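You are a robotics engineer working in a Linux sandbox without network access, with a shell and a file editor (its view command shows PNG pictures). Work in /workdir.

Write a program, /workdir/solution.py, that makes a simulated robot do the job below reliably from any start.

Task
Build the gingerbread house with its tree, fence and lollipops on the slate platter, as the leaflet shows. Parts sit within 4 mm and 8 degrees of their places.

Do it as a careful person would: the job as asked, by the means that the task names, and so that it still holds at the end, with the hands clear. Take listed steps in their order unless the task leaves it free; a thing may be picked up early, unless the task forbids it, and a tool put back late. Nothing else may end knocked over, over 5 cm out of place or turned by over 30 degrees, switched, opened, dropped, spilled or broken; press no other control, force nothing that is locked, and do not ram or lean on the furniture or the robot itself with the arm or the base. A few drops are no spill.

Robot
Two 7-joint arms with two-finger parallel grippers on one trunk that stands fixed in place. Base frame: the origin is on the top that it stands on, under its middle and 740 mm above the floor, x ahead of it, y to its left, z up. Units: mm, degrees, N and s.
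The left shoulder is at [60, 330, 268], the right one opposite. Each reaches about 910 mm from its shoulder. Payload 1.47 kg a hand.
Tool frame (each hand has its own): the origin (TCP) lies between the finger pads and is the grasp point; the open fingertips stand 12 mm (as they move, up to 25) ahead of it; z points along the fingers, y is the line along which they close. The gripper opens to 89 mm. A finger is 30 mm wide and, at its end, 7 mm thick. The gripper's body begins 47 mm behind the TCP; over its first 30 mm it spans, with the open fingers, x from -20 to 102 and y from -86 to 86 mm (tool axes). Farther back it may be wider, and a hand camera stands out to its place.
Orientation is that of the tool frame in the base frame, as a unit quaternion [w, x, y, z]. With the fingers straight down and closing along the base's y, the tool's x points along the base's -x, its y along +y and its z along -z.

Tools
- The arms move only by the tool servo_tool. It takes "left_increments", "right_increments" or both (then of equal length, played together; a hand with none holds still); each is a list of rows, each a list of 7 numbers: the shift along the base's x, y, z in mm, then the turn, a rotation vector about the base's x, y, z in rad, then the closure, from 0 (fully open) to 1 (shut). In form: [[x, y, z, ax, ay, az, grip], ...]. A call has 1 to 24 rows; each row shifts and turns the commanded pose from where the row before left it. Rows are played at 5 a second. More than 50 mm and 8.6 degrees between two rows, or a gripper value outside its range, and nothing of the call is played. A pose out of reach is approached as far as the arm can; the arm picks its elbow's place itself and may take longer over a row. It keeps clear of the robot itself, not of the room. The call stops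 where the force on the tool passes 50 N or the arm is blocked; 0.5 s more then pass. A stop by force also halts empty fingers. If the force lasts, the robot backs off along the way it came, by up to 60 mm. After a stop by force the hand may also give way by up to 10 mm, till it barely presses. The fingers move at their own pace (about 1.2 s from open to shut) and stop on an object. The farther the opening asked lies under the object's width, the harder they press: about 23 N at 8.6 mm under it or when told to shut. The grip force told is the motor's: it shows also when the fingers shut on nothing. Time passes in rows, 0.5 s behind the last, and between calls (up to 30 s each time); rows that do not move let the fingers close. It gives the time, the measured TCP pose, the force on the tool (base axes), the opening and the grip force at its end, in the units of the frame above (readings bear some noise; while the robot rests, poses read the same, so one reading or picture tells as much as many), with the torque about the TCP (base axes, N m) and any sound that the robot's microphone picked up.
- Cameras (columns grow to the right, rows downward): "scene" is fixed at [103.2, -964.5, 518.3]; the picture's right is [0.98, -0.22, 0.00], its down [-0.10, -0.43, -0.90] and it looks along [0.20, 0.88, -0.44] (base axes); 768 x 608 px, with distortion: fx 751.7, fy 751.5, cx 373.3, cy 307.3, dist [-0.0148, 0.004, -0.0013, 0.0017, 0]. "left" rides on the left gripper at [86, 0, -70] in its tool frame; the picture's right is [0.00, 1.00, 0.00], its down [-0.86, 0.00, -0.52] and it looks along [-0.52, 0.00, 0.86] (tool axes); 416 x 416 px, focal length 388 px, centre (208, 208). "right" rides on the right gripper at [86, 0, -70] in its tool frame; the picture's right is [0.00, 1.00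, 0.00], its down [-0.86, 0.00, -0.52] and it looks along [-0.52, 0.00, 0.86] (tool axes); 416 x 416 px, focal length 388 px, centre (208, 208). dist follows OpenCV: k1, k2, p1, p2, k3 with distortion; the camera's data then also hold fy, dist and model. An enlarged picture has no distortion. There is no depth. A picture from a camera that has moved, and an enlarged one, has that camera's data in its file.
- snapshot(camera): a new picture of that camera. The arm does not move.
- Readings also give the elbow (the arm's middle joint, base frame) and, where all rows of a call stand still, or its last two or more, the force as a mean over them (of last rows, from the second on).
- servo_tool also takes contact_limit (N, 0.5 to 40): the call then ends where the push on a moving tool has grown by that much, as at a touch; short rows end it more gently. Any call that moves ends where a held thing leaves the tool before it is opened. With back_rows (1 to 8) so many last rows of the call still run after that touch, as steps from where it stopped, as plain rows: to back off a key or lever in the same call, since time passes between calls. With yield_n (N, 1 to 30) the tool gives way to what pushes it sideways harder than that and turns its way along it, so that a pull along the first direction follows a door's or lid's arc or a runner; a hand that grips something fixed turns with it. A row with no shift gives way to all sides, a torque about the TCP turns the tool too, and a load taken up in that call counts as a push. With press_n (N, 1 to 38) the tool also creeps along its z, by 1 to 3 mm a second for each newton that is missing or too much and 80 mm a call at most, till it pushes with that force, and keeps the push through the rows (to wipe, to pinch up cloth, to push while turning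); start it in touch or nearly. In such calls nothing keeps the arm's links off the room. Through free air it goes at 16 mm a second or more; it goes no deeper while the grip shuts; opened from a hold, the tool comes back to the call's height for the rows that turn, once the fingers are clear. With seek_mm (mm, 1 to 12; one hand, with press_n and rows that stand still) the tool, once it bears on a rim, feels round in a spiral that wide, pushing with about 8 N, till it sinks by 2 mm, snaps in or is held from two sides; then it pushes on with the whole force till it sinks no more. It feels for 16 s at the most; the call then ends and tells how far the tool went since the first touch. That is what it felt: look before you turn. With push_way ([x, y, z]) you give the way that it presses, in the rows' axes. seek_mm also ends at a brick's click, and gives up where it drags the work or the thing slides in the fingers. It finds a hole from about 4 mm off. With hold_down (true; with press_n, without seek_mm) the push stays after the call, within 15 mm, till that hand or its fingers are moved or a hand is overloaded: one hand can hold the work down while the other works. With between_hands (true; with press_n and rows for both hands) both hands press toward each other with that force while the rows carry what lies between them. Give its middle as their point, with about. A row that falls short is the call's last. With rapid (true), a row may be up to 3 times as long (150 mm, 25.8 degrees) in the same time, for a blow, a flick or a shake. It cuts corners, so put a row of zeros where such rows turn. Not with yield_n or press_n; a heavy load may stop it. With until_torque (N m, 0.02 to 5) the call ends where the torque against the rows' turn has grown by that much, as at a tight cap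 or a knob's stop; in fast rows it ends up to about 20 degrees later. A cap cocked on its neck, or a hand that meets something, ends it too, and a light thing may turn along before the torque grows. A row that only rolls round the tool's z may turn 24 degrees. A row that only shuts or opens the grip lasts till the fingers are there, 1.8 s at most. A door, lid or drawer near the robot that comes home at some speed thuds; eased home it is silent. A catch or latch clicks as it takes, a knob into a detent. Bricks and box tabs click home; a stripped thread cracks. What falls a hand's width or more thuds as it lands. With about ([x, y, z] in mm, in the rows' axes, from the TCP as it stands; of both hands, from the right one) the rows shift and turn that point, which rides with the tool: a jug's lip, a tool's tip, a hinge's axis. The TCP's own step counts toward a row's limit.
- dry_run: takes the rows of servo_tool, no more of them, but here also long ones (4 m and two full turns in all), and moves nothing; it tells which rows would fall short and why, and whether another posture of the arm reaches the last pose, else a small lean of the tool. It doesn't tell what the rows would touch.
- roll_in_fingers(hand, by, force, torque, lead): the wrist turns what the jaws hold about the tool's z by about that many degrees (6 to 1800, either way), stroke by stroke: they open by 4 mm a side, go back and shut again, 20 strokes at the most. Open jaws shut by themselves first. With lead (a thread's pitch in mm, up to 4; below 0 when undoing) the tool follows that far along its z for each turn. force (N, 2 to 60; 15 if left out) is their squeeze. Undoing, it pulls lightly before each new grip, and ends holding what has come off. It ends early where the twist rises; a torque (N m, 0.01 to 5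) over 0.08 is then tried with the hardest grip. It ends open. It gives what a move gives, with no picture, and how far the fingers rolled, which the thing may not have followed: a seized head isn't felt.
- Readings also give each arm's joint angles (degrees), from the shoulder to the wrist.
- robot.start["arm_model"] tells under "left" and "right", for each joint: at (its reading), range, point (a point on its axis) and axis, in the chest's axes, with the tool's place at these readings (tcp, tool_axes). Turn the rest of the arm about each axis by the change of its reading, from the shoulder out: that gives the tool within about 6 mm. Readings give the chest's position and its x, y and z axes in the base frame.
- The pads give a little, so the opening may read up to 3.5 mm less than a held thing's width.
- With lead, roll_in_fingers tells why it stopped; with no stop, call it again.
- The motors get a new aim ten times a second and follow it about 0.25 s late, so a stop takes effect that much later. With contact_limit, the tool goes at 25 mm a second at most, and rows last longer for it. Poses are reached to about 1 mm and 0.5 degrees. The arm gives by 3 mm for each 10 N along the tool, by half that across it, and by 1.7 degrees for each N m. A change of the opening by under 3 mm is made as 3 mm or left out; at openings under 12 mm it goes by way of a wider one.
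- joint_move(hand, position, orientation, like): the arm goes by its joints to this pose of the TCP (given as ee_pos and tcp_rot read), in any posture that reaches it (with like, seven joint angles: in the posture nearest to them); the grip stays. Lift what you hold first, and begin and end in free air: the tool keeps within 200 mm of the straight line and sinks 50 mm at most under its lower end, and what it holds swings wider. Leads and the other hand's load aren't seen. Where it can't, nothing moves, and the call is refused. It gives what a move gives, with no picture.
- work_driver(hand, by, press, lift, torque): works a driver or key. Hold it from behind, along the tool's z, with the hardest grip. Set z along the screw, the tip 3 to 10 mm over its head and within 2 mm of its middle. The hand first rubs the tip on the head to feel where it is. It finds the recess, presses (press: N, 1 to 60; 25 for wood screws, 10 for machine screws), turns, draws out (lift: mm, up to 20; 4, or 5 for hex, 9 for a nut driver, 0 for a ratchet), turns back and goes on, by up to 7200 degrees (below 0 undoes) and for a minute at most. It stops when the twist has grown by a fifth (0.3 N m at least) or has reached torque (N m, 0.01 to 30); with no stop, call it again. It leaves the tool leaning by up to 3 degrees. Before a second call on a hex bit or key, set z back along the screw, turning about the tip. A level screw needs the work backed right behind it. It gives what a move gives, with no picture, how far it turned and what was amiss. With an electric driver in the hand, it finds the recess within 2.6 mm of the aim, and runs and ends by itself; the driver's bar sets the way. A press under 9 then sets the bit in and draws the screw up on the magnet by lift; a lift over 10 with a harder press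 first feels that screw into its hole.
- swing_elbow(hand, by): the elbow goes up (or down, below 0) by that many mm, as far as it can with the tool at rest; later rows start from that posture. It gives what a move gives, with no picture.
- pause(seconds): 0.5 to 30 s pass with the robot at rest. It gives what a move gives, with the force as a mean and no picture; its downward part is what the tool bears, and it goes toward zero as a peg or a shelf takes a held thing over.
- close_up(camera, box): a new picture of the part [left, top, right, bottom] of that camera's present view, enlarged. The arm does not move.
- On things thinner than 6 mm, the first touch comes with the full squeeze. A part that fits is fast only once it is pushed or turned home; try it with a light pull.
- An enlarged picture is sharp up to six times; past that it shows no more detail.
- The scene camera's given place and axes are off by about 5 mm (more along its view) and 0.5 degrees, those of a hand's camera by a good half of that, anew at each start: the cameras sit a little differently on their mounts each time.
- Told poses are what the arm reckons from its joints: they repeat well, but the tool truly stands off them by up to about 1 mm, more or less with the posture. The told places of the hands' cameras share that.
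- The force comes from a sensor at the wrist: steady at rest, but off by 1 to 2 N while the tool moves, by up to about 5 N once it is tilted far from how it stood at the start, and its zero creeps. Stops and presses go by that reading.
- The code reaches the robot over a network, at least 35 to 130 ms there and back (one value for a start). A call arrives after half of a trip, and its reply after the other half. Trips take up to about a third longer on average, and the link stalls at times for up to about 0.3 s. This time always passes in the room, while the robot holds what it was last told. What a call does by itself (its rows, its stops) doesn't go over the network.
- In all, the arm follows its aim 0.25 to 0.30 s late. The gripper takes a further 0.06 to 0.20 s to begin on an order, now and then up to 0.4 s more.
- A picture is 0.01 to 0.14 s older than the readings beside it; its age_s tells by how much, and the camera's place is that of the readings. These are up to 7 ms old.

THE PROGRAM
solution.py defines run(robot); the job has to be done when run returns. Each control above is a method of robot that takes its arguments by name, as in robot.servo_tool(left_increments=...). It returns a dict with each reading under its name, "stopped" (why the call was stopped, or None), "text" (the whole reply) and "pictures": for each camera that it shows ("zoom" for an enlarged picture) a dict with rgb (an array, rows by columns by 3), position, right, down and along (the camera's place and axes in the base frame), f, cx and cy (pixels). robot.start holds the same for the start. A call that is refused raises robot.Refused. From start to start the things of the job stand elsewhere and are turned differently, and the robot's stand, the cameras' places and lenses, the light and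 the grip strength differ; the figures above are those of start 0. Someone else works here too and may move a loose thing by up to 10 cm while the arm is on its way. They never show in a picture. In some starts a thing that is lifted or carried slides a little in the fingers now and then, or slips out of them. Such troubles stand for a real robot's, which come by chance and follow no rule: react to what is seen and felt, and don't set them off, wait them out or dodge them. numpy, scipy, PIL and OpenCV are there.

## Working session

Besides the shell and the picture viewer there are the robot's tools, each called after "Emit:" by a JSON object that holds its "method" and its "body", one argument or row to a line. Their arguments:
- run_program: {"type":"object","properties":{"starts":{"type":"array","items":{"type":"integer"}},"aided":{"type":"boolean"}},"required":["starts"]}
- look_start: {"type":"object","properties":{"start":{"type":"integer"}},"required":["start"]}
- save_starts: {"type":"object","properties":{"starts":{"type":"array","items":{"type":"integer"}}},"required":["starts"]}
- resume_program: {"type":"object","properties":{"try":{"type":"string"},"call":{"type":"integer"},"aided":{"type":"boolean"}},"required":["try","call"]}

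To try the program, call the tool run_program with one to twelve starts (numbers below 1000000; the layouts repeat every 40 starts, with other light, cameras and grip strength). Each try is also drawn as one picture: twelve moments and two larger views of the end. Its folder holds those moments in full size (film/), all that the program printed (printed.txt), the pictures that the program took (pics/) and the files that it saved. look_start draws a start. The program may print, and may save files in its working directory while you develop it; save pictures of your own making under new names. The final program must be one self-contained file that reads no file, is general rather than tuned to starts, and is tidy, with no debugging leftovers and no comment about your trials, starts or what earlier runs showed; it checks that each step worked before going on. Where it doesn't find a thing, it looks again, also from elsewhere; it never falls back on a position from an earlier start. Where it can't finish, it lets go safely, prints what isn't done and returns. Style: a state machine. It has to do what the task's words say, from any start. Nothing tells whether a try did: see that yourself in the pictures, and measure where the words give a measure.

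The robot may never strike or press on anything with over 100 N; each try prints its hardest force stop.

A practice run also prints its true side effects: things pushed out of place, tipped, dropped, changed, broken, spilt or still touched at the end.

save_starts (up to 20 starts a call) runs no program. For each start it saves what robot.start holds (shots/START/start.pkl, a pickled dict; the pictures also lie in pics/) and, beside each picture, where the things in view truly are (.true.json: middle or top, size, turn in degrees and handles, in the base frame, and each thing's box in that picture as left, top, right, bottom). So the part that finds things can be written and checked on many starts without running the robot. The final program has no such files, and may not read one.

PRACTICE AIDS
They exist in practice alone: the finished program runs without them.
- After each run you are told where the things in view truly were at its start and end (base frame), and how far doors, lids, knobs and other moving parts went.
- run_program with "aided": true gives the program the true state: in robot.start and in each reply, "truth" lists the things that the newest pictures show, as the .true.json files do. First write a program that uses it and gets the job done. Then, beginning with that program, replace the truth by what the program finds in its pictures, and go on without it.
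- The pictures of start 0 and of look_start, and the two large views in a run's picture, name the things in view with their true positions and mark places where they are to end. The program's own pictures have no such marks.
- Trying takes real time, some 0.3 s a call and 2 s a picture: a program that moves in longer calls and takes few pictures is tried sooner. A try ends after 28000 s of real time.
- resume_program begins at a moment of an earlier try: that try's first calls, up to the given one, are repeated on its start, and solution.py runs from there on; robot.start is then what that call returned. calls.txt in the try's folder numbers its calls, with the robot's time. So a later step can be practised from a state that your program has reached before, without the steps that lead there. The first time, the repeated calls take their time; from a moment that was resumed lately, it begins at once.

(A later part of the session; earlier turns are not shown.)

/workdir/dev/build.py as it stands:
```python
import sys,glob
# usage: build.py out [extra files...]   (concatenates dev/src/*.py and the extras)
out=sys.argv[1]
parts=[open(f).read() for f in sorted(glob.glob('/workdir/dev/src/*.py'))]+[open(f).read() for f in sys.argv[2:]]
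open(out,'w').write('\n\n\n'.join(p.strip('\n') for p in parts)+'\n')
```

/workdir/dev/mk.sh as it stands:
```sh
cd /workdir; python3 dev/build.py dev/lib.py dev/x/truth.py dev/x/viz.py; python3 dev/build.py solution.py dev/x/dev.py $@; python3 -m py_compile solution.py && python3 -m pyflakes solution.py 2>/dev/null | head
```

```bash
cd /workdir/dev; sed -n 1,66p src/06_view.py; sed -n 1,95p src/07_fit.py; cat meas.py
```

```text
# ----------------------------------------------------------------------------- views

PICTURE_SIZE = 416
FOCAL_LENGTH = 388.0
TABLE_TINT = (0.2, 0.36)


def camera_pose(picture):
    axes = np.column_stack([picture["right"], picture["down"], picture["along"]])
    return frame(Rotation.from_matrix(axes).as_matrix(), picture["position"])


def aiming(target, distance, azimuth, elevation):
    """The tool pose whose camera looks at a target, heading along azimuth and down by elevation."""
    looking_ahead = frame(np.column_stack([Y, Z, X]))
    camera = shift(*target) @ turn(Z, azimuth) @ turn(Y, elevation) @ shift(-distance) @ looking_ahead
    return camera @ inverse(CAMERA_MOUNT)


class View:
    """A picture, the pose of its camera and the parts of the robot that may hide things in it."""

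    def __init__(self, picture, arm, arms):
        self.rgb = cv2.GaussianBlur(picture["rgb"].astype(np.float32), (0, 0), 0.5)
        self.f, self.centre = picture["f"], np.array([picture["cx"], picture["cy"]]) - 0.5
        self.arm = arm
        self.robot = np.vstack([a.volume(hand_spheres(a.opening)[FINGER_SPHERES:]) for a in arms])
        self.fingers = [finger for a in arms for finger in fingers(a.tool, a.opening)]
        self.told = camera_pose(picture)
        self.pose = self.told @ arm.correction

    def shades(self):
        return shades(self.rgb, self.arm.cast)

    def table(self):
        """The shade of the bare table."""
        return np.array([np.median(self.shades[0, ::4, ::4]), *TABLE_TINT])

    def project(self, points):
        p = apply(inverse(self.pose), points)
        return self.centre + self.f * p[..., :2] / np.maximum(p[..., 2:], 1.0)

    def colours(self, points):
        """The picture's colours at points, given in rows and columns."""
        return cv2.remap(self.rgb, self.project(points).astype(np.float32), None, cv2.INTER_LINEAR,
                         borderMode=cv2.BORDER_REPLICATE)

    def frames(self, pixels, border=3):
        return ((pixels > border) & (pixels < PICTURE_SIZE - 1 - border)).all(-1)


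def strikes(origins, ways, lengths, things):
    """Which rays run into one of the things."""
    struck = np.zeros(len(origins), bool)
    for thing in things:
        p, d = apply(inverse(thing.pose), origins), ways @ thing.pose[:3, :3]
        ends = (np.array([thing.model.low, thing.model.high])[:, None] - p) / np.where(np.abs(d) < 1e-6, 1e-6, d)
        first, last = np.maximum(ends.min(0).max(1), 1.0), np.minimum(ends.max(0).min(1), lengths)
        rays = np.flatnonzero((first < last) & ~struck)
        if len(rays):
            t = np.linspace(first[rays], last[rays], min(int((last - first)[rays].max() / 2.5) + 3, 40))
            struck[rays] = (thing.model.distance(p[rays] + t[..., None] * d[rays]) < -0.45).any(0)
    return struck

# ----------------------------------------------------------------------------- fitting models to views


def ramp(value, zero, one):
    return np.clip((value - zero) / (one - zero), 0, 1)


def shades(rgb, cast=(0, 0, 0)):
    """Brightness, redness and yellowness of colours, with the camera's tone curve and colour cast undone."""
    r, g, b = np.moveaxis(np.log((rgb + 6) / (330 - rgb)), -1, 0)
    return np.array([(r + g + b) / 3 - cast[0], r - g - cast[1], g - b - cast[2]])


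def boundary(colour, inner, outer):
    """How well two shades, just inside and just outside an outline, suit a thing of this colour."""
    (light, red, yellow), (light_out, red_out, yellow_out) = inner, outer
    lighter, warmer = light - light_out, red + yellow - red_out - yellow_out
    if colour == "biscuit":
        return ramp(red, 0.55, 0.78) * ramp(red - red_out, 0.1, 0.42)
    if colour == "candy":
        return ramp(red - yellow, 0.15, 0.45) * ramp(yellow, -0.3, -0.1) * ramp(red - yellow - red_out + yellow_out, 0.1, 0.4)
    if colour == "wood":
        return ramp(red, 0.2, 0.35) * ramp(red, 1.25, 1.0) * ramp(warmer, 0.05, 0.28)
    if colour == "gumdrop":
        return ramp(red, -0.2, -0.5) * ramp(red_out - red, 0.12, 0.5)
    if colour == "slate":
        return ramp(red + yellow, 0.55, 0.25) * ramp(-lighter, 0.3, 0.9) * ramp(-warmer, 0.05, 0.25)
    tint = np.abs(red) + np.abs(yellow)
    on_dark = ramp(tint, 0.65, 0.35) * ramp(lighter, 0.2, 0.8)
    on_wood = ramp(tint, 0.65, 0.35) * ramp(-warmer, 0.08, 0.28) * ramp(lighter, -1.5, -0.8)
    shaded = 0.8 * ramp(tint, 0.95, 0.7) * ramp(-lighter, 0.13, 0.4) * ramp(-lighter, 2.6, 1.9)
    return {"icing": on_dark, "paper": on_wood, "white": np.max([on_dark, on_wood, shaded], axis=0)}[colour]


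def outline(edges, pose, eye):
    """The points of a model's edges that lie on its outline from an eye, and their outward normals."""
    centres = apply(pose, edges[:, :3])
    across = np.cross(edges[:, 3:6] @ pose[:3, :3].T, unit(eye - centres))
    facing = dot(unit(across), edges[:, 6:9] @ pose[:3, :3].T)
    sharp = np.linalg.norm(across, axis=1) > 0.25
    points, normals = [], []
    for sign in (-1, 1):
        keep = sharp & (sign * facing >= edges[:, 9] - 0.02)
        normals.append(sign * unit(across[keep]))
        points.append(centres[keep] + edges[keep, 10:] * normals[-1])
    return np.vstack(points), np.vstack(normals)


def open_outline(view, thing, colour, things):
    """The part of a thing's outline that a view shows against something of another colour."""
    eye = view.pose[:3, 3]
    points, normals = outline(thing.model.edges[colour], thing.pose, eye)
    keep = view.frames(view.project(points), 6)
    points, normals = points[keep], normals[keep]
    beside = points + 0.8 * normals
    keep = ~hidden(eye, beside, things + view.fingers, view.robot)
    if colour == "biscuit":
        biscuits = [t for t in things if colour in t.model.edges]
        keep &= ~strikes(beside + 0.7 * normals, unit(beside - eye), np.full(len(points), 500.0), biscuits)
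    return points[keep], normals[keep]


def edge_offsets(view, colour, points, normals, reach):
    """How far out along its normal each outline point is really seen, and how surely."""
    pixel = np.median(np.linalg.norm(points - view.pose[:3, 3], axis=1)) / view.f
    step = max(pixel / 2, 0.15)
    count = int(reach / step) + 5
    offsets = step * np.arange(-count, count + 1)
    line = view.colours(points[:, None] + offsets[:, None] * normals[:, None])
    inner, outer = (line[:, :-8] + line[:, 1:-7]) / 2, (line[:, 7:-1] + line[:, 8:]) / 2
    slope = np.maximum(dot(line[:, 5:-3] - line[:, 3:-5], unit(outer - inner)), 0)
    suits = boundary(colour, shades(inner, view.arm.cast), shades(outer, view.arm.cast))
    peaks = (slope[:, 1:-1] >= slope[:, :-2]) & (slope[:, 1:-1] > slope[:, 2:])
    nearness = np.exp(-0.5 * (offsets[5:-5] / reach) ** 2)
    merit = peaks * suits[:, 1:-1] * slope[:, 1:-1] ** 0.3 * nearness
    rows, best = np.arange(len(points)), merit.argmax(1) + 1
    before, at, after = (slope[rows, best + i] for i in (-1, 0, 1))
    fraction = np.clip(0.5 * (after - before) / np.maximum(2 * at - before - after, 1e-6), -0.5, 0.5)
    return offsets[best + 4] + step * fraction, suits[rows, best] * (merit.max(1) > 0), pixel


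def displaced(pose, centre, axes, change):
    """A pose shifted along and turned about axes through a centre."""
    rotation = Rotation.from_rotvec(axes @ change[3:]).as_matrix()
    return frame(rotation @ pose[:3, :3], centre + rotation @ (pose[:3, 3] - centre) + axes @ change[:3])


class Doubt:
    """How far a pose may be off, along and about axes through a centre (by default its origin).

    With colours, only the edges of these colours are to settle it.
    """

    def __init__(self, shifts, turns, axes=np.eye(3), centre=None, colours=None):
        self.axes, self.centre, self.colours = axes, centre, colours
# meas.py: reads 'truly, at the end' lines on stdin; the offsets of the parts' middles from their places
from lib import *
import re
for line in sys.stdin:
    it=[(n.strip(),np.array(eval(p)),float(t)) for n,p,t in re.findall(r'([a-z ]+) middle (\[[^\]]*\]), turned (-?[\d.]+)',line)]
    if not it: continue
    _,c,a=next(i for i in it if 'platter' in i[0])
    def rel(a): return shift(c[0],c[1])@turn(Z,a+90)
    def table(a):
        out=[]
        for s in STEPS:
            g=Thing(s.kind,rel(a)@s.pose); key={'wall':'side wall','roof':'roof'}.get(s.kind,s.kind)
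            cands=[(np.linalg.norm((p-g.middle)[:2]),p[2]-g.middle[2],t) for n,p,t in it if key in n and 'holder' not in n]
            d,dz,t=min(cands) if cands else (99,0,0)
            out.append((s.name,d,dz,abs((t-a+45)%90-45)))
        return out
    o=table(a)
    print(' '.join('%s %.1f'%(''.join(w[0] for w in n.split()),d) for n,d,dz,t in o),'| worst xy %.1f, z %.1f, turn %.0f'%(max(x[1] for x in o),max(abs(x[2]) for x in o if 'roof' not in x[0]),max(x[3] for x in o if 'lolli' not in x[0])))
```

```bash
cd /workdir/dev; sh mk.sh; tail -3 ../solution.py; cp -r src src_bak10
```

```text
        d=min([np.linalg.norm(p.middle-t['centre']) for p in s.table.things if p.kind in KIT and p.kind.split()[-1][:4] in t['name']] or [999])
        if d>(9 if 'roof' in t['name'] or 'lolli' in t['name'] else 4): note('   TRUTH off %.0f'%d,t['name'],t['centre'],'tilt',t.get('tilt'))
Builder.review=review
```

Emit:
{"method": "run_program", "body": {
  "starts": [80,81,82,83,84,86,88,90,96,102,109,105]
}}

```text
start 80: the program ran to its end; ended at 818 s after 482 calls; force stops 0; side effects: none; picture: runs/050_start80/film.png
truly, at the start (base frame, mm): slate platter middle [383.0, -109.0, 12.0], turned -91.0 degrees; gingerbread side wall middle [360.0, 117.0, 36.0], turned -96.0 degrees; gingerbread side wall middle [398.0, 112.0, 36.0], turned -96.0 degrees; gingerbread door gable middle [435.0, 108.0, 52.0], turned -96.0 degrees; gingerbread back gable middle [473.0, 104.0, 52.0], turned -96.0 degrees; gingerbread roof panel middle [109.0, 56.0, 11.0], turned -175.0 degrees; gingerbread roof panel middle [233.0, -358.0, 11.0], turned 91.0 degrees; striped candy stick middle [215.0, -131.0, 12.0], turned -21.0 degrees; forked tree biscuit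 middle [424.0, -332.0, 37.0], turned -90.0 degrees; pointed tree biscuit middle [462.0, -332.0, 45.0], turned -90.0 degrees; fence biscuit middle [386.0, -332.0, 26.0], turned -90.0 degrees; orange lollipop middle [488.0, -454.0, 6.0], turned 160.0 degrees; orange lollipop middle [217.0, -240.0, 6.0], turned 144.0 degrees; garden biscuit holder middle [405.0, -332.0, 12.0], turned -90.0 degrees; gingerbread leaflet middle [626.0, -91.0, 133.0], turned -86.0 degrees; wall biscuit holder middle [417.0, 110.0, 9.0], turned -96.0 degrees
truly, at the end (base frame, mm): slate platter middle [383.0, -109.0, 12.0], turned -91.0 degrees; gingerbread side wall middle [401.0, -100.0, 40.0], turned 179.0 degrees; gingerbread side wall middle [402.0, -29.0, 40.0], turned 180.0 degrees; gingerbread door gable middle [366.0, -64.0, 56.0], turned -90.0 degrees; gingerbread back gable middle [438.0, -65.0, 56.0], turned -91.0 degrees; gingerbread roof panel middle [402.0, -33.0, 90.0], turned 90.0 degrees; gingerbread roof panel middle [402.0, -96.0, 90.0], turned 90.0 degrees; striped candy stick middle [401.0, -65.0, 107.0], turned 90.0 degrees; forked tree biscuit middle [417.0, -187.0, 41.0], turned -91.0 degrees; pointed tree biscuit middle [417.0, -187.0, 49.0], turned 0.0 degrees; fence biscuit middle [331.0, -183.0, 30.0], turned -90.0 degrees; orange lollipop middle [319.0, -24.0, 38.0], turned 18.0 degrees; orange lollipop middle [319.0, -102.0, 38.0], turned 100.0 degrees; stoneware crock middle [360.0, 465.0, 22.0], turned -90.0 degrees; red biscuit cutter middle [255.0, 465.0, 16.0], turned -44.0 degrees; wooden lid middle [495.0, 390.0, 18.0], turned -90.0 degrees
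The house is built.

start 81: the program ran to its end; ended at 956 s after 564 calls; force stops 0; side effects: none; picture: runs/050_start81/film.png
truly, at the start (base frame, mm): slate platter middle [398.0, -120.0, 12.0], turned -90.0 degrees; gingerbread side wall middle [368.0, 96.0, 36.0], turned -75.0 degrees; gingerbread side wall middle [405.0, 106.0, 36.0], turned -75.0 degrees; gingerbread door gable middle [441.0, 116.0, 52.0], turned -75.0 degrees; gingerbread back gable middle [478.0, 126.0, 52.0], turned -75.0 degrees; gingerbread roof panel middle [179.0, -320.0, 11.0], turned 151.0 degrees; striped candy stick middle [238.0, -160.0, 12.0], turned 7.0 degrees; forked tree biscuit middle [424.0, -332.0, 37.0], turned -90.0 degrees; pointed tree biscuit middle [462.0, -332.0, 45.0], turned -90.0 degrees; fence biscuit middle [386.0, -332.0, 26.0], turned -90.0 degrees; orange lollipop middle [395.0, -414.0, 10.0], turned -22.0 degrees; orange lollipop middle [268.0, -310.0, 6.0], turned -6.0 degrees; gingerbread leaflet middle [636.0, -93.0, 133.0], turned -92.0 degrees; wall biscuit holder middle [423.0, 111.0, 9.0], turned -75.0 degrees; garden biscuit holder middle [405.0, -332.0, 12.0], turned -90.0 degrees; stick rest middle [238.0, -160.0, 6.0], turned -83.0 degrees
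truly, at the end (base frame, mm): slate platter middle [398.0, -120.0, 12.0], turned -90.0 degrees; gingerbread side wall middle [415.0, -111.0, 40.0], turned -180.0 degrees; gingerbread side wall middle [416.0, -39.0, 40.0], turned -180.0 degrees; gingerbread door gable middle [380.0, -75.0, 56.0], turned -90.0 degrees; gingerbread back gable middle [451.0, -76.0, 56.0], turned -90.0 degrees; gingerbread roof panel middle [414.0, -44.0, 90.0], turned -90.0 degrees; gingerbread roof panel middle [416.0, -107.0, 90.0], turned -90.0 degrees; striped candy stick middle [415.0, -75.0, 107.0], turned 90.0 degrees; forked tree biscuit middle [433.0, -198.0, 41.0], turned -90.0 degrees; pointed tree biscuit middle [433.0, -199.0, 49.0], turned -179.0 degrees; fence biscuit middle [346.0, -195.0, 30.0], turned -90.0 degrees; orange lollipop middle [336.0, -35.0, 38.0], turned 22.0 degrees; orange lollipop middle [335.0, -114.0, 38.0], turned 41.0 degrees; green biscuit cutter middle [380.0, 330.0, 16.0], turned 25.0 degrees; stoneware crock middle [360.0, 465.0, 22.0], turned -90.0 degrees; purple biscuit cutter middle [260.0, 350.0, 16.0], turned -90.0 degrees
right roof: the part has left the fingers
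pointed tree: the part has left the fingers
The house is built.

start 82: the program ran to its end; ended at 954 s after 523 calls; force stops 0; side effects: none; picture: runs/050_start82/film.png
truly, at the start (base frame, mm): slate platter middle [310.0, -47.0, 12.0], turned -91.0 degrees; gingerbread side wall middle [284.0, 198.0, 36.0], turned -90.0 degrees; gingerbread side wall middle [322.0, 198.0, 36.0], turned -90.0 degrees; gingerbread door gable middle [360.0, 198.0, 52.0], turned -90.0 degrees; gingerbread back gable middle [398.0, 199.0, 52.0], turned -90.0 degrees; gingerbread roof panel middle [178.0, 203.0, 11.0], turned 142.0 degrees; gingerbread roof panel middle [136.0, -223.0, 11.0], turned 92.0 degrees; striped candy stick middle [147.0, -97.0, 12.0], turned -11.0 degrees; forked tree biscuit middle [346.0, -286.0, 37.0], turned -94.0 degrees; pointed tree biscuit middle [384.0, -289.0, 45.0], turned -94.0 degrees; fence biscuit middle [308.0, -283.0, 26.0], turned -94.0 degrees; orange lollipop middle [135.0, 46.0, 6.0], turned -77.0 degrees; orange lollipop middle [423.0, -70.0, 6.0], turned 12.0 degrees; gingerbread leaflet middle [580.0, 20.0, 133.0], turned -92.0 degrees; wall biscuit holder middle [341.0, 198.0, 9.0], turned -90.0 degrees; garden biscuit holder middle [327.0, -285.0, 12.0], turned -94.0 degrees
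truly, at the end (base frame, mm): slate platter middle [310.0, -47.0, 12.0], turned -91.0 degrees; gingerbread side wall middle [327.0, -38.0, 40.0], turned 179.0 degrees; gingerbread side wall middle [329.0, 34.0, 40.0], turned 179.0 degrees; gingerbread door gable middle [292.0, -1.0, 56.0], turned -91.0 degrees; gingerbread back gable middle [363.0, -2.0, 56.0], turned -91.0 degrees; gingerbread roof panel middle [328.0, 30.0, 90.0], turned 89.0 degrees; gingerbread roof panel middle [328.0, -34.0, 90.0], turned 89.0 degrees; striped candy stick middle [328.0, -2.0, 107.0], turned -91.0 degrees; forked tree biscuit middle [343.0, -125.0, 41.0], turned -91.0 degrees; pointed tree biscuit middle [343.0, -126.0, 49.0], turned 179.0 degrees; fence biscuit middle [256.0, -122.0, 30.0], turned -91.0 degrees; orange lollipop middle [246.0, -39.0, 38.0], turned 102.0 degrees; orange lollipop middle [248.0, 37.0, 38.0], turned 77.0 degrees; green biscuit cutter middle [330.0, 380.0, 16.0], turned 25.0 degrees; wooden lid middle [445.0, 440.0, 18.0], turned -90.0 degrees; orange biscuit cutter middle [245.0, 320.0, 16.0], turned -21.0 degrees
The house is built.

start 83: the program ran to its end; ended at 993 s after 543 calls; force stops 0; side effects: none; picture: runs/050_start83/film.png
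truly, at the start (base frame, mm): slate platter middle [404.0, -117.0, 12.0], turned -99.0 degrees; gingerbread side wall middle [357.0, 139.0, 36.0], turned -89.0 degrees; gingerbread side wall middle [395.0, 140.0, 36.0], turned -89.0 degrees; gingerbread door gable middle [433.0, 141.0, 52.0], turned -89.0 degrees; gingerbread back gable middle [471.0, 141.0, 52.0], turned -89.0 degrees; gingerbread roof panel middle [238.0, 152.0, 11.0], turned 73.0 degrees; gingerbread roof panel middle [201.0, -239.0, 11.0], turned 148.0 degrees; striped candy stick middle [233.0, 3.0, 12.0], turned -8.0 degrees; forked tree biscuit middle [384.0, -375.0, 37.0], turned -83.0 degrees; pointed tree biscuit middle [422.0, -371.0, 45.0], turned -83.0 degrees; fence biscuit middle [346.0, -380.0, 26.0], turned -83.0 degrees; orange lollipop middle [238.0, -361.0, 6.0], turned -64.0 degrees; gingerbread leaflet middle [626.0, -97.0, 133.0], turned -89.0 degrees; wall biscuit holder middle [414.0, 140.0, 9.0], turned -89.0 degrees; garden biscuit holder middle [365.0, -377.0, 12.0], turned -83.0 degrees; stick rest middle [233.0, 3.0, 6.0], turned -98.0 degrees
truly, at the end (base frame, mm): slate platter middle [404.0, -117.0, 12.0], turned -99.0 degrees; gingerbread side wall middle [423.0, -111.0, 40.0], turned 171.0 degrees; gingerbread side wall middle [434.0, -40.0, 40.0], turned 171.0 degrees; gingerbread door gable middle [393.0, -70.0, 56.0], turned -99.0 degrees; gingerbread back gable middle [464.0, -81.0, 56.0], turned -99.0 degrees; gingerbread roof panel middle [433.0, -44.0, 90.0], turned -99.0 degrees; gingerbread roof panel middle [423.0, -107.0, 90.0], turned -99.0 degrees; striped candy stick middle [429.0, -76.0, 107.0], turned 81.0 degrees; forked tree biscuit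 middle [426.0, -199.0, 41.0], turned -99.0 degrees; pointed tree biscuit middle [427.0, -200.0, 49.0], turned 171.0 degrees; fence biscuit middle [341.0, -183.0, 30.0], turned -99.0 degrees; orange lollipop middle [353.0, -22.0, 38.0], turned 131.0 degrees; orange lollipop middle [343.0, -103.0, 38.0], turned 133.0 degrees; green biscuit cutter middle [380.0, 330.0, 16.0], turned 25.0 degrees; wooden lid middle [495.0, 390.0, 18.0], turned -90.0 degrees; garden biscuit holder middle [364.0, -377.0, 12.0], turned -84.0 degrees
right roof: the fingers closed on nothing
The house is built.

start 84: the program ran to its end; ended at 1271 s after 679 calls; force stops 0; side effects: none; picture: runs/050_start84/film.png
truly, at the start (base frame, mm): slate platter middle [370.0, -110.0, 12.0], turned -90.0 degrees; gingerbread side wall middle [331.0, 145.0, 36.0], turned -105.0 degrees; gingerbread side wall middle [368.0, 136.0, 36.0], turned -105.0 degrees; gingerbread door gable middle [405.0, 126.0, 52.0], turned -105.0 degrees; gingerbread back gable middle [441.0, 116.0, 52.0], turned -105.0 degrees; gingerbread roof panel middle [121.0, 19.0, 11.0], turned 85.0 degrees; gingerbread roof panel middle [186.0, -233.0, 11.0], turned 122.0 degrees; striped candy stick middle [243.0, -73.0, 12.0], turned -9.0 degrees; forked tree biscuit middle [424.0, -332.0, 37.0], turned -90.0 degrees; pointed tree biscuit middle [462.0, -332.0, 45.0], turned -90.0 degrees; fence biscuit middle [386.0, -332.0, 26.0], turned -90.0 degrees; orange lollipop middle [314.0, -418.0, 6.0], turned 22.0 degrees; orange lollipop middle [474.0, -234.0, 6.0], turned -127.0 degrees; gingerbread leaflet middle [628.0, -65.0, 133.0], turned -90.0 degrees; garden biscuit holder middle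 [405.0, -332.0, 12.0], turned -90.0 degrees; wall biscuit holder middle [386.0, 131.0, 9.0], turned -105.0 degrees
truly, at the end (base frame, mm): slate platter middle [370.0, -110.0, 12.0], turned -90.0 degrees; gingerbread side wall middle [388.0, -101.0, 40.0], turned -180.0 degrees; gingerbread side wall middle [388.0, -29.0, 40.0], turned -180.0 degrees; gingerbread door gable middle [353.0, -65.0, 56.0], turned -90.0 degrees; gingerbread back gable middle [424.0, -66.0, 56.0], turned -90.0 degrees; gingerbread roof panel middle [388.0, -34.0, 90.0], turned 90.0 degrees; gingerbread roof panel middle [387.0, -97.0, 90.0], turned -90.0 degrees; striped candy stick middle [387.0, -65.0, 107.0], turned 90.0 degrees; forked tree biscuit middle [405.0, -188.0, 41.0], turned -90.0 degrees; pointed tree biscuit middle [405.0, -188.0, 49.0], turned 180.0 degrees; fence biscuit middle [318.0, -185.0, 30.0], turned -90.0 degrees; orange lollipop middle [307.0, -25.0, 38.0], turned 58.0 degrees; orange lollipop middle [306.0, -107.0, 38.0], turned -81.0 degrees; green biscuit cutter middle [380.0, 330.0, 16.0], turned 25.0 degrees; stoneware crock middle [360.0, 465.0, 22.0], turned -90.0 degrees; purple biscuit cutter middle [260.0, 350.0, 16.0], turned -90.0 degrees
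left roof: the part has left the fingers
left lollipop: the part has left the fingers
left lollipop: the part has left the fingers
right lollipop: the part has left the fingers
The house is built.

start 86: the program ran to its end; ended at 911 s after 528 calls; force stops 0; side effects: none; picture: runs/050_start86/film.png
truly, at the start (base frame, mm): slate platter middle [368.0, -122.0, 12.0], turned -88.0 degrees; gingerbread side wall middle [373.0, 153.0, 36.0], turned -121.0 degrees; gingerbread side wall middle [406.0, 134.0, 36.0], turned -121.0 degrees; gingerbread door gable middle [438.0, 114.0, 52.0], turned -121.0 degrees; gingerbread back gable middle [471.0, 94.0, 52.0], turned -121.0 degrees; gingerbread roof panel middle [113.0, 11.0, 11.0], turned 29.0 degrees; striped candy stick middle [212.0, -138.0, 12.0], turned 26.0 degrees; forked tree biscuit middle [392.0, -363.0, 37.0], turned -106.0 degrees; pointed tree biscuit middle [428.0, -373.0, 45.0], turned -106.0 degrees; fence biscuit middle [355.0, -352.0, 26.0], turned -106.0 degrees; orange lollipop middle [482.0, 4.0, 6.0], turned 96.0 degrees; orange lollipop middle [222.0, -384.0, 6.0], turned 78.0 degrees; gingerbread leaflet middle [644.0, -147.0, 133.0], turned -91.0 degrees; garden biscuit holder middle [374.0, -358.0, 12.0], turned -106.0 degrees; wall biscuit holder middle [422.0, 124.0, 9.0], turned -121.0 degrees; stick rest middle [212.0, -138.0, 6.0], turned -64.0 degrees
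truly, at the end (base frame, mm): slate platter middle [368.0, -122.0, 12.0], turned -88.0 degrees; gingerbread side wall middle [385.0, -113.0, 40.0], turned -178.0 degrees; gingerbread side wall middle [383.0, -41.0, 40.0], turned -178.0 degrees; gingerbread door gable middle [348.0, -78.0, 56.0], turned -88.0 degrees; gingerbread back gable middle [420.0, -76.0, 56.0], turned -88.0 degrees; gingerbread roof panel middle [383.0, -45.0, 90.0], turned -88.0 degrees; gingerbread roof panel middle [386.0, -108.0, 90.0], turned -88.0 degrees; striped candy stick middle [384.0, -77.0, 107.0], turned -88.0 degrees; forked tree biscuit middle [406.0, -198.0, 41.0], turned -89.0 degrees; pointed tree biscuit middle [406.0, -199.0, 49.0], turned 1.0 degrees; fence biscuit middle [319.0, -198.0, 30.0], turned -88.0 degrees; orange lollipop middle [304.0, -117.0, 38.0], turned 80.0 degrees; orange lollipop middle [303.0, -38.0, 38.0], turned 39.0 degrees; green biscuit cutter middle [380.0, 330.0, 16.0], turned 25.0 degrees; stoneware crock middle [360.0, 465.0, 22.0], turned -90.0 degrees; purple biscuit cutter middle [260.0, 350.0, 16.0], turned -90.0 degrees
The house is built.

start 88: the program ran to its end; ended at 1233 s after 663 calls; force stops 0; side effects: none; picture: runs/050_start88/film.png
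truly, at the start (base frame, mm): slate platter middle [336.0, -62.0, 12.0], turned -101.0 degrees; gingerbread side wall middle [300.0, 163.0, 36.0], turned -79.0 degrees; gingerbread side wall middle [337.0, 170.0, 36.0], turned -79.0 degrees; gingerbread door gable middle [374.0, 178.0, 52.0], turned -79.0 degrees; gingerbread back gable middle [412.0, 185.0, 52.0], turned -79.0 degrees; gingerbread roof panel middle [165.0, 100.0, 11.0], turned -175.0 degrees; gingerbread roof panel middle [105.0, -86.0, 11.0], turned -2.0 degrees; striped candy stick middle [195.0, -89.0, 12.0], turned 7.0 degrees; forked tree biscuit middle [374.0, -282.0, 37.0], turned -90.0 degrees; pointed tree biscuit middle [412.0, -282.0, 45.0], turned -90.0 degrees; fence biscuit middle [336.0, -282.0, 26.0], turned -90.0 degrees; orange lollipop middle [178.0, -307.0, 6.0], turned 103.0 degrees; orange lollipop middle [499.0, -357.0, 6.0], turned 121.0 degrees; gingerbread leaflet middle [559.0, -51.0, 133.0], turned -89.0 degrees; garden biscuit holder middle [355.0, -282.0, 12.0], turned -90.0 degrees; wall biscuit holder middle [356.0, 174.0, 9.0], turned -79.0 degrees
truly, at the end (base frame, mm): slate platter middle [336.0, -62.0, 12.0], turned -101.0 degrees; gingerbread side wall middle [355.0, -56.0, 40.0], turned 169.0 degrees; gingerbread side wall middle [369.0, 14.0, 40.0], turned 169.0 degrees; gingerbread door gable middle [328.0, -15.0, 56.0], turned -101.0 degrees; gingerbread back gable middle [397.0, -28.0, 56.0], turned -101.0 degrees; gingerbread roof panel middle [368.0, 10.0, 90.0], turned 79.0 degrees; gingerbread roof panel middle [357.0, -52.0, 90.0], turned -101.0 degrees; striped candy stick middle [362.0, -21.0, 107.0], turned 79.0 degrees; forked tree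 biscuit middle [356.0, -145.0, 41.0], turned -102.0 degrees; pointed tree biscuit middle [356.0, -145.0, 49.0], turned 168.0 degrees; fence biscuit middle [272.0, -125.0, 30.0], turned -101.0 degrees; orange lollipop middle [288.0, 35.0, 38.0], turned 127.0 degrees; orange lollipop middle [272.0, -45.0, 38.0], turned -95.0 degrees; green biscuit cutter middle [330.0, 380.0, 16.0], turned 25.0 degrees; wooden lid middle [445.0, 440.0, 18.0], turned -90.0 degrees; orange biscuit cutter middle [245.0, 320.0, 16.0], turned -21.0 degrees
right lollipop: the part has left the fingers
The house is built.

start 90: the program ran to its end; ended at 804 s after 500 calls; force stops 0; side effects: none; picture: runs/050_start90/film.png
truly, at the start (base frame, mm): slate platter middle [415.0, -314.0, 12.0], turned -96.0 degrees; gingerbread side wall middle [383.0, -75.0, 36.0], turned -89.0 degrees; gingerbread side wall middle [421.0, -74.0, 36.0], turned -89.0 degrees; gingerbread door gable middle [459.0, -74.0, 52.0], turned -89.0 degrees; gingerbread back gable middle [497.0, -73.0, 52.0], turned -89.0 degrees; gingerbread roof panel middle [282.0, -70.0, 11.0], turned -177.0 degrees; gingerbread roof panel middle [76.0, -531.0, 11.0], turned -15.0 degrees; striped candy stick middle [214.0, -252.0, 12.0], turned 5.0 degrees; forked tree biscuit middle [453.0, -534.0, 37.0], turned -93.0 degrees; pointed tree biscuit middle [491.0, -536.0, 45.0], turned -93.0 degrees; fence biscuit middle [415.0, -532.0, 26.0], turned -93.0 degrees; orange lollipop middle [266.0, -199.0, 6.0], turned 139.0 degrees; orange lollipop middle [241.0, -366.0, 6.0], turned 13.0 degrees; wall biscuit holder middle [440.0, -74.0, 9.0], turned -89.0 degrees; green biscuit cutter middle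 [380.0, 130.0, 16.0], turned 25.0 degrees; wooden lid middle [495.0, 190.0, 18.0], turned -90.0 degrees
truly, at the end (base frame, mm): slate platter middle [415.0, -314.0, 12.0], turned -96.0 degrees; gingerbread side wall middle [435.0, -308.0, 40.0], turned -6.0 degrees; gingerbread side wall middle [443.0, -236.0, 40.0], turned 174.0 degrees; gingerbread door gable middle [403.0, -268.0, 56.0], turned -97.0 degrees; gingerbread back gable middle [475.0, -276.0, 56.0], turned -96.0 degrees; gingerbread roof panel middle [441.0, -241.0, 90.0], turned 84.0 degrees; gingerbread roof panel middle [436.0, -304.0, 90.0], turned 84.0 degrees; striped candy stick middle [438.0, -272.0, 107.0], turned 84.0 degrees; forked tree biscuit middle [441.0, -395.0, 41.0], turned -96.0 degrees; pointed tree biscuit middle [442.0, -396.0, 49.0], turned -8.0 degrees; fence biscuit middle [356.0, -383.0, 30.0], turned -96.0 degrees; orange lollipop middle [354.0, -303.0, 38.0], turned 174.0 degrees; orange lollipop middle [363.0, -222.0, 38.0], turned 35.0 degrees; pink biscuit cutter middle [260.0, 375.0, 16.0], turned -67.0 degrees; yellow biscuit cutter middle [295.0, 460.0, 16.0], turned 2.0 degrees; white biscuit cutter middle [485.0, 335.0, 16.0], turned 71.0 degrees
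The house is built.

start 96: the program ran to its end; ended at 1407 s after 771 calls; force stops 0; side effects: none; picture: runs/050_start96/film.png
truly, at the start (base frame, mm): slate platter middle [362.0, -122.0, 12.0], turned -93.0 degrees; gingerbread side wall middle [332.0, 97.0, 36.0], turned -78.0 degrees; gingerbread side wall middle [370.0, 105.0, 36.0], turned -78.0 degrees; gingerbread door gable middle [407.0, 113.0, 52.0], turned -78.0 degrees; gingerbread back gable middle [444.0, 121.0, 52.0], turned -78.0 degrees; gingerbread roof panel middle [151.0, 81.0, 11.0], turned -74.0 degrees; gingerbread roof panel middle [226.0, -327.0, 11.0], turned 88.0 degrees; striped candy stick middle [226.0, -173.0, 12.0], turned -16.0 degrees; forked tree biscuit middle [422.0, -344.0, 37.0], turned -84.0 degrees; pointed tree biscuit middle [460.0, -340.0, 45.0], turned -84.0 degrees; fence biscuit middle [385.0, -348.0, 26.0], turned -84.0 degrees; orange lollipop middle [152.0, -140.0, 6.0], turned -12.0 degrees; gingerbread leaflet middle [610.0, -89.0, 133.0], turned -94.0 degrees; wall biscuit holder middle [388.0, 109.0, 9.0], turned -78.0 degrees; stick rest middle [226.0, -173.0, 6.0], turned -106.0 degrees; garden biscuit holder middle [403.0, -346.0, 12.0], turned -84.0 degrees
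truly, at the end (base frame, mm): slate platter middle [362.0, -122.0, 12.0], turned -93.0 degrees; gingerbread side wall middle [381.0, -114.0, 40.0], turned 177.0 degrees; gingerbread side wall middle [384.0, -42.0, 40.0], turned 177.0 degrees; gingerbread door gable middle [346.0, -75.0, 56.0], turned -93.0 degrees; gingerbread back gable middle [419.0, -79.0, 56.0], turned -93.0 degrees; gingerbread roof panel middle [384.0, -46.0, 90.0], turned -93.0 degrees; gingerbread roof panel middle [380.0, -109.0, 90.0], turned -93.0 degrees; striped candy stick middle [382.0, -77.0, 107.0], turned -93.0 degrees; forked tree biscuit middle [393.0, -201.0, 41.0], turned -93.0 degrees; pointed tree biscuit middle [392.0, -201.0, 49.0], turned -4.0 degrees; fence biscuit middle [307.0, -194.0, 30.0], turned -93.0 degrees; orange lollipop middle [301.0, -34.0, 38.0], turned 33.0 degrees; orange lollipop middle [299.0, -112.0, 38.0], turned 91.0 degrees; garden biscuit holder middle [403.0, -346.0, 12.0], turned -84.0 degrees
right lollipop: the part does not line up with its place
right lollipop: the part does not sit right
right roof: the part is no longer in its place
The house is built.

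start 102: the program ran to its end; ended at 1064 s after 595 calls; force stops 0; side effects: none; picture: runs/050_start102/film.png
truly, at the start (base frame, mm): slate platter middle [362.0, -310.0, 12.0], turned -89.0 degrees; gingerbread side wall middle [294.0, -70.0, 36.0], turned -84.0 degrees; gingerbread side wall middle [332.0, -66.0, 36.0], turned -84.0 degrees; gingerbread door gable middle [370.0, -62.0, 52.0], turned -84.0 degrees; gingerbread back gable middle [408.0, -58.0, 52.0], turned -84.0 degrees; gingerbread roof panel middle [69.0, -164.0, 11.0], turned -109.0 degrees; gingerbread roof panel middle [230.0, -588.0, 11.0], turned -104.0 degrees; striped candy stick middle [201.0, -340.0, 12.0], turned -8.0 degrees; forked tree biscuit middle [421.0, -517.0, 37.0], turned -89.0 degrees; pointed tree biscuit middle [459.0, -517.0, 45.0], turned -89.0 degrees; fence biscuit middle [383.0, -517.0, 26.0], turned -89.0 degrees; orange lollipop middle [149.0, -473.0, 6.0], turned -64.0 degrees; orange lollipop middle [448.0, -641.0, 6.0], turned 153.0 degrees; garden biscuit holder middle [402.0, -517.0, 12.0], turned -89.0 degrees; wall biscuit holder middle [351.0, -64.0, 9.0], turned -84.0 degrees; green biscuit cutter middle [380.0, 130.0, 16.0], turned 25.0 degrees
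truly, at the end (base frame, mm): slate platter middle [362.0, -310.0, 12.0], turned -89.0 degrees; gingerbread side wall middle [380.0, -302.0, 40.0], turned 1.0 degrees; gingerbread side wall middle [379.0, -230.0, 40.0], turned -179.0 degrees; gingerbread door gable middle [344.0, -266.0, 56.0], turned -89.0 degrees; gingerbread back gable middle [415.0, -265.0, 56.0], turned -89.0 degrees; gingerbread roof panel middle [378.0, -297.0, 90.0], turned -89.0 degrees; gingerbread roof panel middle [377.0, -234.0, 90.0], turned 91.0 degrees; striped candy stick middle [379.0, -265.0, 107.0], turned 91.0 degrees; forked tree biscuit middle [398.0, -387.0, 41.0], turned -88.0 degrees; pointed tree biscuit middle [398.0, -387.0, 49.0], turned 0.0 degrees; fence biscuit middle [311.0, -386.0, 30.0], turned -89.0 degrees; orange lollipop middle [299.0, -307.0, 38.0], turned 163.0 degrees; orange lollipop middle [295.0, -228.0, 38.0], turned 41.0 degrees; teal biscuit cutter middle [390.0, 400.0, 16.0], turned 48.0 degrees; pink biscuit cutter middle [260.0, 375.0, 16.0], turned -67.0 degrees; yellow biscuit cutter middle [295.0, 460.0, 16.0], turned 2.0 degrees
candy stick: the fingers did not get to the part
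candy stick: the fingers did not get to the part
candy stick: the part had to be nudged
The house is built.

start 109: the program ran to its end; ended at 1021 s after 561 calls; force stops 0; side effects: none; picture: runs/050_start109/film.png
truly, at the start (base frame, mm): slate platter middle [341.0, -68.0, 12.0], turned -84.0 degrees; gingerbread side wall middle [279.0, 159.0, 36.0], turned -94.0 degrees; gingerbread side wall middle [317.0, 157.0, 36.0], turned -94.0 degrees; gingerbread door gable middle [355.0, 154.0, 52.0], turned -94.0 degrees; gingerbread back gable middle [393.0, 152.0, 52.0], turned -94.0 degrees; gingerbread roof panel middle [138.0, 166.0, 11.0], turned 50.0 degrees; gingerbread roof panel middle [177.0, -258.0, 11.0], turned -30.0 degrees; striped candy stick middle [186.0, -84.0, 12.0], turned 15.0 degrees; forked tree biscuit middle [379.0, -296.0, 37.0], turned -91.0 degrees; pointed tree biscuit middle [417.0, -297.0, 45.0], turned -91.0 degrees; fence biscuit middle [341.0, -295.0, 26.0], turned -91.0 degrees; orange lollipop middle [461.0, -242.0, 6.0], turned 3.0 degrees; gingerbread leaflet middle [593.0, -50.0, 133.0], turned -91.0 degrees; wall biscuit holder middle [336.0, 156.0, 9.0], turned -94.0 degrees; garden biscuit holder middle [360.0, -296.0, 12.0], turned -91.0 degrees; orange biscuit cutter middle [245.0, 320.0, 16.0], turned -21.0 degrees
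truly, at the end (base frame, mm): slate platter middle [341.0, -68.0, 12.0], turned -84.0 degrees; gingerbread side wall middle [357.0, -58.0, 40.0], turned -175.0 degrees; gingerbread side wall middle [350.0, 14.0, 40.0], turned -175.0 degrees; gingerbread door gable middle [318.0, -26.0, 56.0], turned -84.0 degrees; gingerbread back gable middle [389.0, -19.0, 56.0], turned -84.0 degrees; gingerbread roof panel middle [352.0, 10.0, 90.0], turned -84.0 degrees; gingerbread roof panel middle [357.0, -54.0, 90.0], turned 96.0 degrees; striped candy stick middle [355.0, -22.0, 107.0], turned -84.0 degrees; forked tree biscuit middle [384.0, -142.0, 41.0], turned -85.0 degrees; pointed tree biscuit middle [384.0, -141.0, 49.0], turned 5.0 degrees; fence biscuit middle [297.0, -148.0, 30.0], turned -84.0 degrees; orange lollipop middle [268.0, 9.0, 38.0], turned 45.0 degrees; orange lollipop middle [276.0, -71.0, 38.0], turned -20.0 degrees; green biscuit cutter middle [330.0, 380.0, 16.0], turned 25.0 degrees; wooden lid middle [445.0, 440.0, 18.0], turned -90.0 degrees; orange biscuit cutter middle [245.0, 320.0, 16.0], turned -21.0 degrees
left wall: the part has left the fingers
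The house is built.

start 105: the program ran to its end; ended at 892 s after 502 calls; force stops 0; side effects: none; picture: runs/050_start105/film.png
truly, at the start (base frame, mm): slate platter middle [310.0, -41.0, 12.0], turned -90.0 degrees; gingerbread side wall middle [279.0, 189.0, 36.0], turned -83.0 degrees; gingerbread side wall middle [317.0, 193.0, 36.0], turned -83.0 degrees; gingerbread door gable middle [355.0, 198.0, 52.0], turned -83.0 degrees; gingerbread back gable middle [392.0, 202.0, 52.0], turned -83.0 degrees; gingerbread roof panel middle [105.0, 163.0, 11.0], turned 37.0 degrees; gingerbread roof panel middle [193.0, -253.0, 11.0], turned 89.0 degrees; striped candy stick middle [162.0, 21.0, 12.0], turned -1.0 degrees; forked tree biscuit middle [403.0, -306.0, 37.0], turned -89.0 degrees; pointed tree biscuit middle [441.0, -305.0, 45.0], turned -89.0 degrees; fence biscuit middle [365.0, -307.0, 26.0], turned -89.0 degrees; orange lollipop middle [406.0, -366.0, 16.0], turned 31.0 degrees; orange lollipop middle [143.0, -123.0, 6.0], turned 173.0 degrees; gingerbread leaflet middle [555.0, -6.0, 133.0], turned -89.0 degrees; garden biscuit holder middle [384.0, -307.0, 12.0], turned -89.0 degrees; wall biscuit holder middle [336.0, 195.0, 9.0], turned -83.0 degrees
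truly, at the end (base frame, mm): slate platter middle [310.0, -41.0, 12.0], turned -90.0 degrees; gingerbread side wall middle [329.0, -32.0, 40.0], turned -180.0 degrees; gingerbread side wall middle [328.0, 40.0, 40.0], turned -180.0 degrees; gingerbread door gable middle [293.0, 4.0, 56.0], turned -90.0 degrees; gingerbread back gable middle [364.0, 5.0, 56.0], turned -90.0 degrees; gingerbread roof panel middle [329.0, 36.0, 90.0], turned -90.0 degrees; gingerbread roof panel middle [328.0, -27.0, 90.0], turned 90.0 degrees; striped candy stick middle [329.0, 4.0, 107.0], turned 90.0 degrees; forked tree biscuit middle [346.0, -118.0, 41.0], turned -90.0 degrees; pointed tree biscuit middle [347.0, -119.0, 49.0], turned 180.0 degrees; fence biscuit middle [259.0, -116.0, 30.0], turned -89.0 degrees; orange lollipop middle [246.0, -34.0, 38.0], turned 119.0 degrees; orange lollipop middle [246.0, 42.0, 38.0], turned 58.0 degrees; green biscuit cutter middle [330.0, 380.0, 16.0], turned 25.0 degrees; wooden lid middle [445.0, 440.0, 18.0], turned -90.0 degrees; orange biscuit cutter middle [245.0, 320.0, 16.0], turned -21.0 degrees
The house is built.
```

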